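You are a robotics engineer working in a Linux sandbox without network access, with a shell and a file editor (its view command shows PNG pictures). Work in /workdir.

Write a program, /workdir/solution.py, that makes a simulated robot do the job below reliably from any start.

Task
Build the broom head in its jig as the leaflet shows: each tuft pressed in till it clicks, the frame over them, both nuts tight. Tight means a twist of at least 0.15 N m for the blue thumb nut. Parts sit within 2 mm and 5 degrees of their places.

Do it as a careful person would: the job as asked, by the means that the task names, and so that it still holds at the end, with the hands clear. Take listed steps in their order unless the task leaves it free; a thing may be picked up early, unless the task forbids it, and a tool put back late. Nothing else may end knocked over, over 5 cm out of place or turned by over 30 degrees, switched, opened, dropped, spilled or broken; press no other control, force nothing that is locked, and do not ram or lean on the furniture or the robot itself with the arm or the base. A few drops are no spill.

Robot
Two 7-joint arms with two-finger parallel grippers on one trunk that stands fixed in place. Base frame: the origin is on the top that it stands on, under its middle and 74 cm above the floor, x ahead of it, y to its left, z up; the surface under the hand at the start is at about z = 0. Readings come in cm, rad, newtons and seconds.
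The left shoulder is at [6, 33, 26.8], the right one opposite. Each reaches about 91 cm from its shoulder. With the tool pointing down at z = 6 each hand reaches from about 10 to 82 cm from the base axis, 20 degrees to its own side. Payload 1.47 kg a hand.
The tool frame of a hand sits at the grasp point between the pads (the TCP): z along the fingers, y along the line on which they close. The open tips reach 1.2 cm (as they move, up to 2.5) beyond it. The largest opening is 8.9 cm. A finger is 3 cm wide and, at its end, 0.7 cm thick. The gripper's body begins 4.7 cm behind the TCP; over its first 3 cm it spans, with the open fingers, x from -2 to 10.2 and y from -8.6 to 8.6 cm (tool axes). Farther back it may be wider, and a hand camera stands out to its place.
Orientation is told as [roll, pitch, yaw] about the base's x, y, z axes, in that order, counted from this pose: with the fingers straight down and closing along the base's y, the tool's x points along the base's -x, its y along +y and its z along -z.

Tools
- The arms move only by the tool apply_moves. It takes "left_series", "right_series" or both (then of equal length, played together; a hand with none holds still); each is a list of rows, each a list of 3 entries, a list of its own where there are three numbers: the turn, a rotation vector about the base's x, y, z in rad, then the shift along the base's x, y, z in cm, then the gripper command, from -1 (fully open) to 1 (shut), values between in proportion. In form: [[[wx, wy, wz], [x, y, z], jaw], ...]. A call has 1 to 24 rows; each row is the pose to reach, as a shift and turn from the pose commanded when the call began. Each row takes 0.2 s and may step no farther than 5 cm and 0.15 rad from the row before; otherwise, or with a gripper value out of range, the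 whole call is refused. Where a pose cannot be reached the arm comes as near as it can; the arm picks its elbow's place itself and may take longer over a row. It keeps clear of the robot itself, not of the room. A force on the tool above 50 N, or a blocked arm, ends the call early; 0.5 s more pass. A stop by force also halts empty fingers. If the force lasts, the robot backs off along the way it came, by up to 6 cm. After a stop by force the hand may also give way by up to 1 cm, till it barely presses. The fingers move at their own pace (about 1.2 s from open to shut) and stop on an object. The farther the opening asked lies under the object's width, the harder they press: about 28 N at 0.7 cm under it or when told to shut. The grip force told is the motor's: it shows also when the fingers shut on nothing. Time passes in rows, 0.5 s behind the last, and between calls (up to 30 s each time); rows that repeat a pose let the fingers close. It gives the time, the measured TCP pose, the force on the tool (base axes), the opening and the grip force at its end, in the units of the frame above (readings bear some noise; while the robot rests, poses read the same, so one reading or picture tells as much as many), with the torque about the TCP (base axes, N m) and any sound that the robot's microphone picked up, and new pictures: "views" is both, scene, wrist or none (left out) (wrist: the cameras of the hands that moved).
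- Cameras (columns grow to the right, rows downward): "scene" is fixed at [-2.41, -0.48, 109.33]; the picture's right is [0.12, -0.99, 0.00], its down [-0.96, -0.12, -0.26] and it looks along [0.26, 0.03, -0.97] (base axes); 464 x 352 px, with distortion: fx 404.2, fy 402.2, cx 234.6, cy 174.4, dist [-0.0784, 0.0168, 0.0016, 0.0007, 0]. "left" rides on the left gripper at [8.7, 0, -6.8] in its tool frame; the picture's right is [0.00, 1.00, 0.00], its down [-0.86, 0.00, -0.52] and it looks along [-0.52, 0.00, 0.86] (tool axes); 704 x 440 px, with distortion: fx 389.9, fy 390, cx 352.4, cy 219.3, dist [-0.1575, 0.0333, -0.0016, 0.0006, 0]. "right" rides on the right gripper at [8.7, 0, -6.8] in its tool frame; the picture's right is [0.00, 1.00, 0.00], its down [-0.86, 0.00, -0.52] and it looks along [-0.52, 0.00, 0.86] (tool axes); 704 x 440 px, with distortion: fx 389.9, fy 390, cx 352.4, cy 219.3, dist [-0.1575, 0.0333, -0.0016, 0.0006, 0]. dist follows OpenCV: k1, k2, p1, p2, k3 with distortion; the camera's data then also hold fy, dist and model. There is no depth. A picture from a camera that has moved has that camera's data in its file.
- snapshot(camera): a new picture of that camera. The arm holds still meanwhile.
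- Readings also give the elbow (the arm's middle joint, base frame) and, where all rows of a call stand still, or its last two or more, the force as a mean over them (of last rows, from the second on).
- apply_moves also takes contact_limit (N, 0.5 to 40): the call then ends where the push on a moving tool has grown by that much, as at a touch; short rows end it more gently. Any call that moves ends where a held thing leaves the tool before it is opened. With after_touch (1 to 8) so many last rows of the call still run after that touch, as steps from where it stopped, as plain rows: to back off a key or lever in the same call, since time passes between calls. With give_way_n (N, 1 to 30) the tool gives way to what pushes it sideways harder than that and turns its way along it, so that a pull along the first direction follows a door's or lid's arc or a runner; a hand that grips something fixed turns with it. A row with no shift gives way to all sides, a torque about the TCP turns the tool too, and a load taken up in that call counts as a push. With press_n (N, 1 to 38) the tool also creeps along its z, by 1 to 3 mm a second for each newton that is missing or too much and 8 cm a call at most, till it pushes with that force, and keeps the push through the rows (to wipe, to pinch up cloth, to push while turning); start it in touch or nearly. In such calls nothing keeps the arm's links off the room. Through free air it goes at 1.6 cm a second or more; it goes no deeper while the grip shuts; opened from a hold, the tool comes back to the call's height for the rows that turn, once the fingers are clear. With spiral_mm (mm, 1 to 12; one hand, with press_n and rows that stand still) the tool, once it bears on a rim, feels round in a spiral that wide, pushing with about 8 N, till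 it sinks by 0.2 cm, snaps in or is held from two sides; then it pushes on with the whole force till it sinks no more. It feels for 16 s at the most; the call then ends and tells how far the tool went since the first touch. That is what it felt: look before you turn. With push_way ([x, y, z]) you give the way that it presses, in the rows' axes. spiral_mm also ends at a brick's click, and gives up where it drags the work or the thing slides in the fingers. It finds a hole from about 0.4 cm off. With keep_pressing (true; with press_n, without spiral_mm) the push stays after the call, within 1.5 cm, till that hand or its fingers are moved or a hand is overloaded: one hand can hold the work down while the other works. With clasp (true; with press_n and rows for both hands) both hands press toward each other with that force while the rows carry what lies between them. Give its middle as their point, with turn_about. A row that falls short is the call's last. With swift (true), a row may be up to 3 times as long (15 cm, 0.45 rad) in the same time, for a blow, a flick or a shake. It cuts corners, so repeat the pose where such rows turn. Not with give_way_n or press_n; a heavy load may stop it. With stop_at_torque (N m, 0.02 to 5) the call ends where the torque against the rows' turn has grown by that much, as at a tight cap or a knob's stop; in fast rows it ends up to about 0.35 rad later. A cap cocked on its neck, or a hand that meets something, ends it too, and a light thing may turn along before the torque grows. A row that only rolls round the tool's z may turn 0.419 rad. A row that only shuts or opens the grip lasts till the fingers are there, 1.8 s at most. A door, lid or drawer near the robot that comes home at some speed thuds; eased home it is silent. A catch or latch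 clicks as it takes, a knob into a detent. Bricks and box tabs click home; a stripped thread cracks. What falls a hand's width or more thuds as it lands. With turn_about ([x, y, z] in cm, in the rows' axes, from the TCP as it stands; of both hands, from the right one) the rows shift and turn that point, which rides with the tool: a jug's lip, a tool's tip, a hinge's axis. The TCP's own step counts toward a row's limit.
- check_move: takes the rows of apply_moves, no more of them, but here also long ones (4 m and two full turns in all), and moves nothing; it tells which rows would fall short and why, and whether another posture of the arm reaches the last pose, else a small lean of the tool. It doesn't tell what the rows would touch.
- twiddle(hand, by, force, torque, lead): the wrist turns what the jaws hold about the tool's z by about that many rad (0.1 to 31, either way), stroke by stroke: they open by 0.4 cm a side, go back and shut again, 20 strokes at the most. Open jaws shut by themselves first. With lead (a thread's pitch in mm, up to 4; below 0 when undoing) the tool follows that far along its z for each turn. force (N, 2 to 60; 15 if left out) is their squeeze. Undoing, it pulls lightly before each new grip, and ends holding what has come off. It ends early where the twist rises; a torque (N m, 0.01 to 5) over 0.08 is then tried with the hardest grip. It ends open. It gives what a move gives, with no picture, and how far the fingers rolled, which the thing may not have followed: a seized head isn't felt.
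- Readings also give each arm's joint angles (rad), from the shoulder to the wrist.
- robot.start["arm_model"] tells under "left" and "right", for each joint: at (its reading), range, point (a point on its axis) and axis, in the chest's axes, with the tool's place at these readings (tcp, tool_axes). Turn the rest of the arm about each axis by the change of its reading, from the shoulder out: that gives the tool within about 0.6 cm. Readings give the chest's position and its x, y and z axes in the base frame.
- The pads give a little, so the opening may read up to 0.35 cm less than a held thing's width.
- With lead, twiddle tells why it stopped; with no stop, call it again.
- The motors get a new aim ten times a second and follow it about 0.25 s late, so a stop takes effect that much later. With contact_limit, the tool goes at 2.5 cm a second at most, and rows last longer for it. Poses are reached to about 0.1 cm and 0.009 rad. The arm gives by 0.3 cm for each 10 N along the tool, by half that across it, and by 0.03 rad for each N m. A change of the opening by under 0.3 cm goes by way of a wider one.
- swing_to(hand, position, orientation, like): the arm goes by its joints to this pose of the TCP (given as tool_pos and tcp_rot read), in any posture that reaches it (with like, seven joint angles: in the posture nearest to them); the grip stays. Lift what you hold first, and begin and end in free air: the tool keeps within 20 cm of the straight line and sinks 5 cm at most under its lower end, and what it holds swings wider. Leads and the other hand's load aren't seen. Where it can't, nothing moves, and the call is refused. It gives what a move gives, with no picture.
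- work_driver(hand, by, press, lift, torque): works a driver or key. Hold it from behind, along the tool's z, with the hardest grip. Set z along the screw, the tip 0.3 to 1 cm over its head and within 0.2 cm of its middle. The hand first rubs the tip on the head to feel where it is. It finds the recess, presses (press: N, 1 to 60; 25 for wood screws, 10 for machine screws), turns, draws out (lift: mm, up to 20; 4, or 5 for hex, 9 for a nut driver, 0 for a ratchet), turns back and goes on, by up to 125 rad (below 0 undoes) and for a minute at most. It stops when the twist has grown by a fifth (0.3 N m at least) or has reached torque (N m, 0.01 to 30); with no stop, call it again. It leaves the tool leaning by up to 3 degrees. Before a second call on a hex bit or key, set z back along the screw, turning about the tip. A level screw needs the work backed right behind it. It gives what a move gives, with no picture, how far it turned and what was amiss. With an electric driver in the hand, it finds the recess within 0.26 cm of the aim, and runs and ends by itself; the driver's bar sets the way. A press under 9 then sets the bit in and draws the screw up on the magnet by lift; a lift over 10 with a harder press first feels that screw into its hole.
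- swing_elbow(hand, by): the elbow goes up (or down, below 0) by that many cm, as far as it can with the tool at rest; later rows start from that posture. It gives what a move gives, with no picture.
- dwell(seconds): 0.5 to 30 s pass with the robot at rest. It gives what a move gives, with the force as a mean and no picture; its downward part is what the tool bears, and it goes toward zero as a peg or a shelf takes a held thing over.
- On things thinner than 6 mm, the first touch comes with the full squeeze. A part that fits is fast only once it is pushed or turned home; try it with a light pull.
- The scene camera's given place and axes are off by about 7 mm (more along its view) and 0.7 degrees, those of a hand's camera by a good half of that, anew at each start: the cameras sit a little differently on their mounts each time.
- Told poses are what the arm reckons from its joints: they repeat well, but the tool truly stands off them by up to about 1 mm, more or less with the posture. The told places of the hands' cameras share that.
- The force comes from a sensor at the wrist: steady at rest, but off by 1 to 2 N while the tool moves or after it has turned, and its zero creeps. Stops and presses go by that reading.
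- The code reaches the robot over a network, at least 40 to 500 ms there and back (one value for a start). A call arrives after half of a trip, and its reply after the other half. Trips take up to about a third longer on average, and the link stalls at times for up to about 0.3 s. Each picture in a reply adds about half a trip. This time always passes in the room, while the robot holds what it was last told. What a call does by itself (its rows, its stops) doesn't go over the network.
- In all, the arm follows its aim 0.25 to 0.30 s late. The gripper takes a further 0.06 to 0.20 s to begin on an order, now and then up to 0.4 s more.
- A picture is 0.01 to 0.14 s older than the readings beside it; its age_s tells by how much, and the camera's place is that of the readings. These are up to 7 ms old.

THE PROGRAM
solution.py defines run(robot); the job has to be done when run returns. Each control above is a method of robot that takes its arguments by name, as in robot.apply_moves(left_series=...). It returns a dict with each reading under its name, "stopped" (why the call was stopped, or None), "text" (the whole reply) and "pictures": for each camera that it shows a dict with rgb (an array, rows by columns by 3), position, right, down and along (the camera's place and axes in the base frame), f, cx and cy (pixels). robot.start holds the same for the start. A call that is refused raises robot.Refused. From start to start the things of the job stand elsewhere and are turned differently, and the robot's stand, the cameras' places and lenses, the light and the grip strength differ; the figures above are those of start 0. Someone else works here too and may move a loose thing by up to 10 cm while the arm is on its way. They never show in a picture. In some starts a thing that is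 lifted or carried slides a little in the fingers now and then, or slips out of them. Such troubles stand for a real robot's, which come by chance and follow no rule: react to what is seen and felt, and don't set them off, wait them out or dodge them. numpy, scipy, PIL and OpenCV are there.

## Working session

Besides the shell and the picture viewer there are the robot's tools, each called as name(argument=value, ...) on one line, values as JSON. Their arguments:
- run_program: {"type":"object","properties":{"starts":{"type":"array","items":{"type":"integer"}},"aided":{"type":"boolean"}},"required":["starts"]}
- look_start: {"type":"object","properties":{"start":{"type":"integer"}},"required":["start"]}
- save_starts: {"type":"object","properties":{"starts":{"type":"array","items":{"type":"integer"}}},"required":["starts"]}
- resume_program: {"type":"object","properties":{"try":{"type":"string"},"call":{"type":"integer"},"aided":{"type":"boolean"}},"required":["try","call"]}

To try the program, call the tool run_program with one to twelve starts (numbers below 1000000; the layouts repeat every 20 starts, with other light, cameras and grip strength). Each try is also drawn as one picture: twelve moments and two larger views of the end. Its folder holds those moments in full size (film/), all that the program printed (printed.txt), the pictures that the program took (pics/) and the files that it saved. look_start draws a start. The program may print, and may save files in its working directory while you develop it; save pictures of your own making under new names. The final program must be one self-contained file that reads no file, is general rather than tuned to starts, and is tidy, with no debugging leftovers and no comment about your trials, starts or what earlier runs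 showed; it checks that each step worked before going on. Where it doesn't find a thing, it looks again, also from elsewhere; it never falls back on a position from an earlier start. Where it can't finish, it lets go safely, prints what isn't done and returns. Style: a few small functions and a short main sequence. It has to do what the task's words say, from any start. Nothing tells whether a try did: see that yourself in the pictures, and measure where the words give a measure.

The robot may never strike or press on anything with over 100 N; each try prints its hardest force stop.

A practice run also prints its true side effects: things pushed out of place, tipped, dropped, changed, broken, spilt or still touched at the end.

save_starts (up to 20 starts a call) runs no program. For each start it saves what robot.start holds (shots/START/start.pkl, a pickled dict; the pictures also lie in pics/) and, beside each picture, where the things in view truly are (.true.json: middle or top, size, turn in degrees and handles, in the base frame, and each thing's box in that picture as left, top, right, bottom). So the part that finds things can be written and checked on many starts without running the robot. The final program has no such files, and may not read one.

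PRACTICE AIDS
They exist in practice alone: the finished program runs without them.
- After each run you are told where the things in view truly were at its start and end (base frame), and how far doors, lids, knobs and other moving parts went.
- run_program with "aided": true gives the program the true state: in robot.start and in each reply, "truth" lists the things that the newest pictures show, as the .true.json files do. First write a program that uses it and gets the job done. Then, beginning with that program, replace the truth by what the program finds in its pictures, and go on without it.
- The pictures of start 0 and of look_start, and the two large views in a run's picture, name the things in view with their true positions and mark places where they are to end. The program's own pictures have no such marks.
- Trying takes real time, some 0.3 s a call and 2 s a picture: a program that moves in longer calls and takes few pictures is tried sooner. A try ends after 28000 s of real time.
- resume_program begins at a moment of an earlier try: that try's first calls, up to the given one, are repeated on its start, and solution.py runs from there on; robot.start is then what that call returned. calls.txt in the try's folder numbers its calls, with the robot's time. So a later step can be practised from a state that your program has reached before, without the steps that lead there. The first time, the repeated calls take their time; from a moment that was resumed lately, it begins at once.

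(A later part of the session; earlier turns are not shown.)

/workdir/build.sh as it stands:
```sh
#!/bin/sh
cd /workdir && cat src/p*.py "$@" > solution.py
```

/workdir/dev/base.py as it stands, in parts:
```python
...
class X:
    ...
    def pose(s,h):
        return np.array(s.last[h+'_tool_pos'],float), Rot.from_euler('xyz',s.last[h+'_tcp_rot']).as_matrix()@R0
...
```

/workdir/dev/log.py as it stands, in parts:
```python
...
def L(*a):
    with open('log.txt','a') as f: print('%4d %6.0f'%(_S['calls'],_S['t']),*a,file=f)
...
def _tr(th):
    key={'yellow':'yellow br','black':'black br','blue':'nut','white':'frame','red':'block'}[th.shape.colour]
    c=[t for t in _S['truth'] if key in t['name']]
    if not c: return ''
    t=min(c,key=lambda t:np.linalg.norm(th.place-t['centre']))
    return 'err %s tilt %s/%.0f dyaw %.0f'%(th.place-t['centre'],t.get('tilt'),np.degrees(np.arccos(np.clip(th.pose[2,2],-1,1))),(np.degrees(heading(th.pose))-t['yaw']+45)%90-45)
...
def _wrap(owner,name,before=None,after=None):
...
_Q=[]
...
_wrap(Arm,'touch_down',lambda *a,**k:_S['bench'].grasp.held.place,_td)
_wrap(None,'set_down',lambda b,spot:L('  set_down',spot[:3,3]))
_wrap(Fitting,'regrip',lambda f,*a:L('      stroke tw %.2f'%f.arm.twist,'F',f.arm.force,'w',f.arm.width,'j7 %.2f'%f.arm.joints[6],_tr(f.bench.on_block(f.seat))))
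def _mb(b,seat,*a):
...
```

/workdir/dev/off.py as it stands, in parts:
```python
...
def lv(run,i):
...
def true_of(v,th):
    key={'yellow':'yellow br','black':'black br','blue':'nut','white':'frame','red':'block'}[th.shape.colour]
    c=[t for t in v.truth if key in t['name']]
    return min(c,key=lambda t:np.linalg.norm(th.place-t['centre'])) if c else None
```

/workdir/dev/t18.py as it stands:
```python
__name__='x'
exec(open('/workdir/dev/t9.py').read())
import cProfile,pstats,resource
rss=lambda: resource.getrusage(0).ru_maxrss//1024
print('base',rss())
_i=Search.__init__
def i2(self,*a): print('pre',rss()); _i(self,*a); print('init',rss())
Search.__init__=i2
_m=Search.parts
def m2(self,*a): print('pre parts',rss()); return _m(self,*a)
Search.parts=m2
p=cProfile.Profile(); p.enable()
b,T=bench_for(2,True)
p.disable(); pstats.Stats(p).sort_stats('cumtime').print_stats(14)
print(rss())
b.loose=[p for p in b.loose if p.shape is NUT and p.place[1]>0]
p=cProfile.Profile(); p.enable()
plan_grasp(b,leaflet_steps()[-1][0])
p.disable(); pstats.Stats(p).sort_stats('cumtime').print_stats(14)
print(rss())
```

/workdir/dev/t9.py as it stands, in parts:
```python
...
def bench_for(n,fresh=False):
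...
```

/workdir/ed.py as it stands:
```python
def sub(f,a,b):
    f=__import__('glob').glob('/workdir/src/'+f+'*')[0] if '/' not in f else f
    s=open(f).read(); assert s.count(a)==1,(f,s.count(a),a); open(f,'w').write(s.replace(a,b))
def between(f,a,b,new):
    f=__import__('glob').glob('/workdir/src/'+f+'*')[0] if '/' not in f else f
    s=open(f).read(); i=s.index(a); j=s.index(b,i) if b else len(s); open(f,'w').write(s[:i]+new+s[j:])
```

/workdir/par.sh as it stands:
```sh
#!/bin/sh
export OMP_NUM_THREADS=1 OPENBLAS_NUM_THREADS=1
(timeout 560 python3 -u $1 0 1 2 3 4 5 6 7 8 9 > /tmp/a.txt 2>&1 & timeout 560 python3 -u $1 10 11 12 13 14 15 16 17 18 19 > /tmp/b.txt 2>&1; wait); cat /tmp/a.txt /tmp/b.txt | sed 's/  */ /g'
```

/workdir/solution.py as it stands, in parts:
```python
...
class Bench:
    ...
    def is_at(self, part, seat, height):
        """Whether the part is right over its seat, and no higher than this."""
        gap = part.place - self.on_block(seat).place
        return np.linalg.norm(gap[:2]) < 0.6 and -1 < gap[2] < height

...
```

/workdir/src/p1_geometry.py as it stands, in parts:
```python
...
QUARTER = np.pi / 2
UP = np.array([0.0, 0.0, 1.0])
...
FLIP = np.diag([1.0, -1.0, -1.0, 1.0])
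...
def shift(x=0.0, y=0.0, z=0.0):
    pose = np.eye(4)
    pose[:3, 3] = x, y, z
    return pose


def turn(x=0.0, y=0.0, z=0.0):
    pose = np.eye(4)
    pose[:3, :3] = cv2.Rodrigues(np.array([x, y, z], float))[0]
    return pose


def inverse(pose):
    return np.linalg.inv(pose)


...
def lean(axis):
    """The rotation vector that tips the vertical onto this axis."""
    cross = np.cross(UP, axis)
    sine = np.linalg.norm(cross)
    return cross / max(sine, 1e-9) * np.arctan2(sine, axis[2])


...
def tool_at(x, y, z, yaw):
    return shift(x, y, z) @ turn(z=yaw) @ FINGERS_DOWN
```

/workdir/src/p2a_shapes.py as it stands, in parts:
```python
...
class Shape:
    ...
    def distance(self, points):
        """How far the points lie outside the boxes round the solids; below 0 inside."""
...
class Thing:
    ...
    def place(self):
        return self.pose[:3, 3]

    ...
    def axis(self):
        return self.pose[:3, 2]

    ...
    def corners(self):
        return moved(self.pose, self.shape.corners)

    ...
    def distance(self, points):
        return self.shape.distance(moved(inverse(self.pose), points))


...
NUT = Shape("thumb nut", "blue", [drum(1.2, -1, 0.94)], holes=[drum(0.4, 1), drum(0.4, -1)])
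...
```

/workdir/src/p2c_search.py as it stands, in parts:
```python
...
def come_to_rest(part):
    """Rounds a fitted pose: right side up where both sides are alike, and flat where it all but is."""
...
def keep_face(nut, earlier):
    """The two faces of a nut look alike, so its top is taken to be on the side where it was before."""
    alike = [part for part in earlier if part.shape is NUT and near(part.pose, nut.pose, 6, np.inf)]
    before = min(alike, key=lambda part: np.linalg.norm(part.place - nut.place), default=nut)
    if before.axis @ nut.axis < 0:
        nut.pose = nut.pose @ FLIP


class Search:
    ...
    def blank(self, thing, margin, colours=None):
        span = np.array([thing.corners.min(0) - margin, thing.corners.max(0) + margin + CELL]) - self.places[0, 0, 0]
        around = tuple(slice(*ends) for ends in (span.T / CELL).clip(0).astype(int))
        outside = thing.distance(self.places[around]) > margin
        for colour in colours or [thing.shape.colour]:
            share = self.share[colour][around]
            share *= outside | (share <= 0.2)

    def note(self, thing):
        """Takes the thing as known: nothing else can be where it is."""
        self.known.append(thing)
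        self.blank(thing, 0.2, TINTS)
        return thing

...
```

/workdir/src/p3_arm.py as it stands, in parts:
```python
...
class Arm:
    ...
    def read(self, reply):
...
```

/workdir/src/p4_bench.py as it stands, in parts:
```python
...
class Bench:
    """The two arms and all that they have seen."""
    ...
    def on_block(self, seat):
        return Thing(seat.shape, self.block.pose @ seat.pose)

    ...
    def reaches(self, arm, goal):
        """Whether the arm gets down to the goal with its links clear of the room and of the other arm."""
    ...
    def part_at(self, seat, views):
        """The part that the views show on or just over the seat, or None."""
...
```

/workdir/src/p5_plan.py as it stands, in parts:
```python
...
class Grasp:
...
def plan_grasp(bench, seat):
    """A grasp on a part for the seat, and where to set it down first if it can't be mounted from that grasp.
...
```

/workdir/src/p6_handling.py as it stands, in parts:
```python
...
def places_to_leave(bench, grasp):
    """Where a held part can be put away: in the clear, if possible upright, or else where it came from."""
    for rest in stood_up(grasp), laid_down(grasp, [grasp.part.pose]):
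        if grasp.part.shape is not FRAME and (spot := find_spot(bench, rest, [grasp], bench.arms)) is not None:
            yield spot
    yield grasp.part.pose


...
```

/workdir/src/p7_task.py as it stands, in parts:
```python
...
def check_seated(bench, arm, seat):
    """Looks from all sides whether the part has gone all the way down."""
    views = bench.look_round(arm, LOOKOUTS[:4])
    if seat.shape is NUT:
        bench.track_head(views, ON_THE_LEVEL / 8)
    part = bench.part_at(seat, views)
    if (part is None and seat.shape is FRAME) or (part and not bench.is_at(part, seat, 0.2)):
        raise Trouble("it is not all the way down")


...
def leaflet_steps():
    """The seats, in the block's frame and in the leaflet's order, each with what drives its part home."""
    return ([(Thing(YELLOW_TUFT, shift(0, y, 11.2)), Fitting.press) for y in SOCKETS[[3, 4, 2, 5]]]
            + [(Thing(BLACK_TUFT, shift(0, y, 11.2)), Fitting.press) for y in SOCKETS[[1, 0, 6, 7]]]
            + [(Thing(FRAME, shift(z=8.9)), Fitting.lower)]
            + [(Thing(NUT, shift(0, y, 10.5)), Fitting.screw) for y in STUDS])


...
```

```bash
cd /workdir && python3 - <<'E'
from ed import *
between('p2c','    def blank(','    def note(','''    def blank(self, thing, margin, colours=None):
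        reach = np.ptp(thing.corners[:, 0]) + margin
        for colour, row in product(colours or [thing.shape.colour],
                                   np.flatnonzero(abs(self.places[:, 0, 0, 0] - thing.corners[:, 0].mean()) < reach)):
            cells = self.share[colour][row] > 0.2
            self.share[colour][row, cells] *= thing.distance(self.places[row, cells]) > margin

''')
E
OMP_NUM_THREADS=1 python3 dev/t18.py | grep -E "^(base|pre|init|[0-9])|seconds" | tr '\n' ' '; rm /tmp/bench*.pkl; ./par.sh dev/t9.py | cut -c1-150 | grep -E "==|FAIL|Error|line"
```

```text
base 83 pre 167 init 196 pre 206 init 229 pre 244 init 244 pre parts 244 pre parts 250 pre parts 250 pre parts 250          5658919 function calls (5658909 primitive calls) in 20.520 seconds 250          7532934 function calls in 15.071 seconds 250 == 0 11 [39. 5.] 30s r1.5 r1.6 r1.1 r1.1 l1.3 l1.4 l1.6 l1.5 l5.0 r3.2 l3.1 rss 251
== 1 11 [39. 5.] 16s r1.1 r1.6 r1.6 r1.1 l1.3 l1.5 r1.5 l1.5 l4.9 l2.3 l3.4 rss 330
== 2 11 [39. -5.] 13s r1.2 r1.6 r1.1 r1.1 l1.0 l1.5 l1.6 r1.5 r5.0 r2.9 r2.7 rss 339
== 3 11 [40. -5.] 26s r1.4 r1.1 l1.4 r1.1 l1.1 l2.5 l3.1 l1.1 r5.1 r2.7 r4.3 rss 341
== 4 11 [34. 10.] 14s r0.9 r1.4 l1.6 r1.3 l1.3 l1.4 l2.0 l1.4 l5.4 r2.5 l2.7 rss 341
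== 5 11 [39. -5.] 15s r1.4 r1.7 r1.7 r1.0 l1.4 l1.7 r2.1 r1.4 r5.0 r4.3 r2.3 rss 344
== 6 11 [34. 10.] 15s r1.1 r1.3 r1.7 r1.1 l1.0 l1.4 l1.2 l1.2 l5.4 r2.2 l2.6 rss 345
== 7 11 [40. 15.] 12s r1.2 l1.3 r1.3 r1.4 l1.4 l1.6 l1.7 l1.6 l5.4 l6.2 l2.8 rss 345
== 8 11 [39. 5.] 28s r1.3 r1.6 r1.1 r1.5 l1.5 l1.6 l2.1 r1.5 l4.9 l2.9 r10.3 rss 345
== 9 11 [34. -0.] 18s r1.0 r1.2 r1.1 r1.2 l1.6 l1.4 l1.1 l1.1 r4.9 l2.7 r2.9 rss 346
== 10 11 [40. -5.] 16s r1.4 r1.5 r1.5 r2.0 l1.5 l1.9 l3.3 r1.4 r5.0 l4.5 r2.3 rss 249
== 11 11 [40. 15.] 20s r1.3 r1.4 r1.6 l2.7 l1.2 l1.4 l1.3 l1.4 l5.4 l4.3 r2.3 rss 333
== 12 11 [39. 5.] 16s r1.3 r1.3 l1.5 r1.2 l1.0 l1.7 l2.0 r1.5 l5.0 l2.7 l2.9 rss 333
== 13 11 [ 34. -10.] 24s r1.5 r1.9 r1.0 r1.0 l1.1 l1.5 l1.2 l1.2 r5.5 r4.2 l2.5 rss 333
== 14 11 [34. 15.] 21s r1.3 l1.4 r1.3 r1.4 l1.3 l1.4 l1.5 l1.5 r5.5 l2.7 r2.1 rss 334
== 15 11 [39. -5.] 14s r1.2 r1.4 r1.6 r1.1 l1.2 l1.5 l1.5 r1.6 r5.0 r2.3 r2.3 rss 340
== 16 11 [39. 5.] 13s r1.4 r1.5 r1.7 l1.5 l1.0 l1.5 r1.4 r1.5 l5.0 r2.2 r2.7 rss 340
== 17 11 [39. 15.] 15s r1.3 r1.5 r2.1 l1.5 l1.5 l1.9 l2.0 l1.2 l5.4 l2.6 r2.2 rss 341
== 18 11 [39. -5.] 14s r1.0 r1.7 r2.0 l1.5 l1.5 l1.7 l1.6 r1.4 r4.9 l3.2 r2.3 rss 341
== 19 11 [35. 0.] 16s r1.3 r1.4 r1.9 r1.2 l1.3 l1.2 l2.7 l1.1 l4.9 r4.9 l5.8 rss 341
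```

```bash
cd /workdir && cat > dev/t20.py <<'E'
__name__='x'
exec(open('/workdir/dev/t9.py').read())
for n in map(int,sys.argv[1:]):
    if n%2: continue
    b,T=bench_for(n); steps=leaflet_steps(); seat=steps[-1-n//2%2][0]
    for s,_ in steps[:8]: s.pose=s.pose@turn(z=QUARTER)
    b.mounted=[s for s,_ in steps[:9]]
    nut=Thing(NUT,b.on_block(seat).pose@FLIP); b.loose=[]
    arm=[a for a in b.arms if b.reaches(a,tool_at(*nut.place+2*UP,np.pi))][-(n//4%2)]
    g=Grasp(nut,FLIP@tool_at(0,0,1.8,0),2.4,0,1.8,arm)
    spot=next(places_to_leave(b,g)); print('==',n,arm.name,spot[:3,3],spot[2,2]); nut.pose=spot; b.loose=[nut]
    for _ in range(4):
        t0=time.time()
        try: g,sp=plan_grasp(b,seat)
        except Trouble: print('FAIL'); break
        if sp is None: print('   ok',g.arm.name); break
        tool=g.part.pose@g.hold
        print('  ',g.arm.name[0],'tilt %.0f>%.0f tool %.0f>%.0f e %.1f'%(*np.degrees(np.arccos(np.clip([g.part.pose[2,2],sp[2,2],-tool[2,2],-(sp@g.hold)[2,2]],-1,1))),g.effort),inverse(g.hold)[:3,3],np.round(sp[:3,3]),'%.0fs'%(time.time()-t0))
        if sp[2,2]>.8: nut.pose=shift(*sp[:2,3],1)
        else:
            a=sp[:3,2]*[1,1,0]; nut.pose=shift(*sp[:2,3],1.17)@turn(*lean(a/np.linalg.norm(a))); a=nut.axis.copy(); come_to_rest(nut); keep_face(nut,[Thing(NUT,sp)])
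E
./par.sh dev/t20.py
cat > dev/t21.py <<'E'
exec(open('/workdir/dev/off.py').read())
import re
for r in (40,45,53,57):
    run=f'014_start{r}'
    S=[m for m in re.findall(r'SURVEY v(\d+)-(\d+).*mounted (\d+)',open(f'runs/{run}/log.txt').read()) if int(m[2])>=9][:5]
    for a,z,m in S:
        V=[lv(run,i) for i in range(int(a),int(z)+1)]; out=[]
        for name in('left','right'):
            views=[v for v in V if v.d['arm']==name][:4]; v=views[0]
            b=Bench.__new__(Bench); b.block=v.block; M=[Thing(globals()[k],p) for k,p in v.d['mounted']]
            for k in range(8,len(M)):
                b.mounted=M[:k]; p=b.part_at(M[k],views)
                v.truth=[t for w in V for t in w.truth]
                out.append(f'{name[0]}{k}:'+('None' if p is None else '%.2f/%.1f'%(p.place[2]-M[k].place[2],true_of(v,p)['centre'][2]-M[k].place[2])))
        print(r,a,*out)
E
python3 dev/t21.py
```

```text
== 0 left [18. 2.04 0.94] -1.0
 l tilt 180>113 tool 8>60 e 4.5 [-0.5 0. 2.1] [18. -7. 1.] 5s
 r tilt 90>30 tool 30>60 e 14.8 [ 0. -0. 2.7] [18. 8. 1.] 4s
 ok left
== 2 left [52.53 27.18 0.94] -1.0
 l tilt 180>113 tool 8>60 e 4.9 [-0.5 0. 2.1] [53. 27. 1.] 3s
 l tilt 90>30 tool 0>60 e 4.1 [-0.5 -0. 1.8] [53. 27. 1.] 2s
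 ok left
== 4 right [ 47.52 -25.18 0.94] -1.0
 r tilt 180>113 tool 8>60 e 4.6 [-0.5 -0. 2.1] [ 48. -25. 1.] 3s
 r tilt 90>30 tool 0>60 e 3.7 [-0.5 -0. 1.8] [ 48. -25. 1.] 1s
 ok right
== 6 right [ 47.45 -25.16 0.94] -1.0
 r tilt 180>113 tool 8>60 e 4.6 [-0.5 -0. 2.1] [ 47. -25. 1.] 4s
 r tilt 90>30 tool 0>60 e 3.7 [-0.5 -0. 1.8] [ 47. -25. 1.] 1s
 ok right
== 8 left [52.4 28.56 0.94] -1.0
 l tilt 180>113 tool 8>60 e 5.2 [-0.5 0. 2.1] [52. 29. 1.] 4s
 l tilt 90>30 tool 0>60 e 4.2 [-0.5 -0. 1.8] [52. 29. 1.] 2s
 ok left
== 10 left [52.64 27.29 0.94] -1.0
 l tilt 180>113 tool 8>60 e 4.9 [-0.5 -0. 2.1] [53. 27. 1.] 3s
 l tilt 90>30 tool 0>60 e 4.1 [-0.5 0. 1.8] [53. 27. 1.] 2s
 ok left
== 12 right [ 46.8 -39.02 0.94] -1.0
 r tilt 180>113 tool 8>60 e 4.8 [-0.5 -0. 2.1] [ 47. -39. 1.] 3s
 r tilt 90>30 tool 0>60 e 4.0 [-0.5 0. 1.8] [ 47. -39. 1.] 1s
 ok right
== 14 left [47.51 50.23 0.94] -1.0
 l tilt 180>113 tool 8>60 e 5.1 [-0.5 -0. 2.1] [48. 50. 1.] 4s
 l tilt 90>30 tool 0>60 e 4.0 [-0.5 0. 1.8] [48. 50. 1.] 2s
 ok left
== 16 left [52.58 31.43 0.94] -1.0
 l tilt 180>113 tool 8>60 e 5.1 [-0.5 0. 2.1] [53. 31. 1.] 4s
 l tilt 90>30 tool 0>60 e 4.3 [-0.5 -0. 1.8] [53. 31. 1.] 2s
 ok left
== 18 left [52.55 27.27 0.94] -1.0
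 l tilt 180>113 tool 8>60 e 4.9 [-0.5 -0. 2.1] [53. 27. 1.] 3s
 l tilt 90>30 tool 0>60 e 4.1 [-0.5 -0. 1.8] [53. 27. 1.] 1s
 ok left
40 105 l8:0.02/0.0 l9:0.00/0.0 r8:-0.02/0.0 r9:-0.06/0.0
40 125 l8:0.00/0.0 l9:-0.05/0.0 r8:-0.00/0.0 r9:-0.22/0.0
40 142 l8:0.00/0.0 l9:-0.06/0.0 r8:0.00/0.0 r9:-0.04/0.0
40 159 l8:0.02/0.0 l9:-0.04/0.0 r8:-0.01/0.0 r9:-0.04/0.0
40 175 l8:0.01/0.0 l9:0.01/0.0 r8:-0.05/0.0 r9:-0.04/0.0
45 99 l8:-0.03/0.0 r8:0.04/0.0
45 119 l8:-0.01/0.0 r8:0.06/0.0
45 140 l8:-0.07/0.0 l9:0.09/0.3 r8:0.04/0.0 r9:0.23/0.3
53 149 l8:0.03/0.0 r8:0.00/0.0
53 170 l8:0.05/0.0 l9:-0.12/0.0 r8:0.00/0.0 r9:-0.04/0.0
53 188 l8:-0.01/0.0 l9:-0.08/0.0 r8:0.04/0.0 r9:-0.02/0.0
53 205 l8:-0.10/0.0 l9:-0.34/0.0 r8:0.01/0.0 r9:-0.03/0.0
53 221 l8:0.01/0.0 l9:-0.07/0.0 r8:0.01/0.0 r9:0.02/0.0
57 153 l8:-0.02/0.0 r8:0.01/0.0
57 175 l8:0.02/0.0 r8:0.03/0.0
57 192 l8:-0.03/0.0 r8:-0.00/0.0
57 210 l8:0.00/0.0 r8:0.01/0.0
57 227 l8:-0.00/0.0 r8:0.06/0.0
```

```bash
cd /workdir && python3 - <<'E'
from ed import *
sub('p7','bench.is_at(part, seat, 0.2)','bench.is_at(part, seat, 0.17)')
sub('dev/log.py',"_wrap(None,'set_down'","_wrap(Bench,'part_at',after=lambda r,s,b,seat,v:r and L('    at_seat',r.place-b.on_block(seat).place,_Q[-1],_tr(r)))\n_wrap(None,'set_down'")
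sub('dev/log.py',"_wrap(Fitting,'regrip',lambda f,*a:L('      stroke tw %.2f'%f.arm.twist,","_wrap(Fitting,'stroke',after=lambda r,s,f,*a,**k:L('      stroke %.2f tw %.2f'%(r,f.arm.twist),")
E
./build.sh dev/log.py && python3 -m pyflakes solution.py 2>&1 | head; python3 -c "exec(open('/workdir/solution.py').read())"
```

```text
python3.13: No module named pyflakes
```

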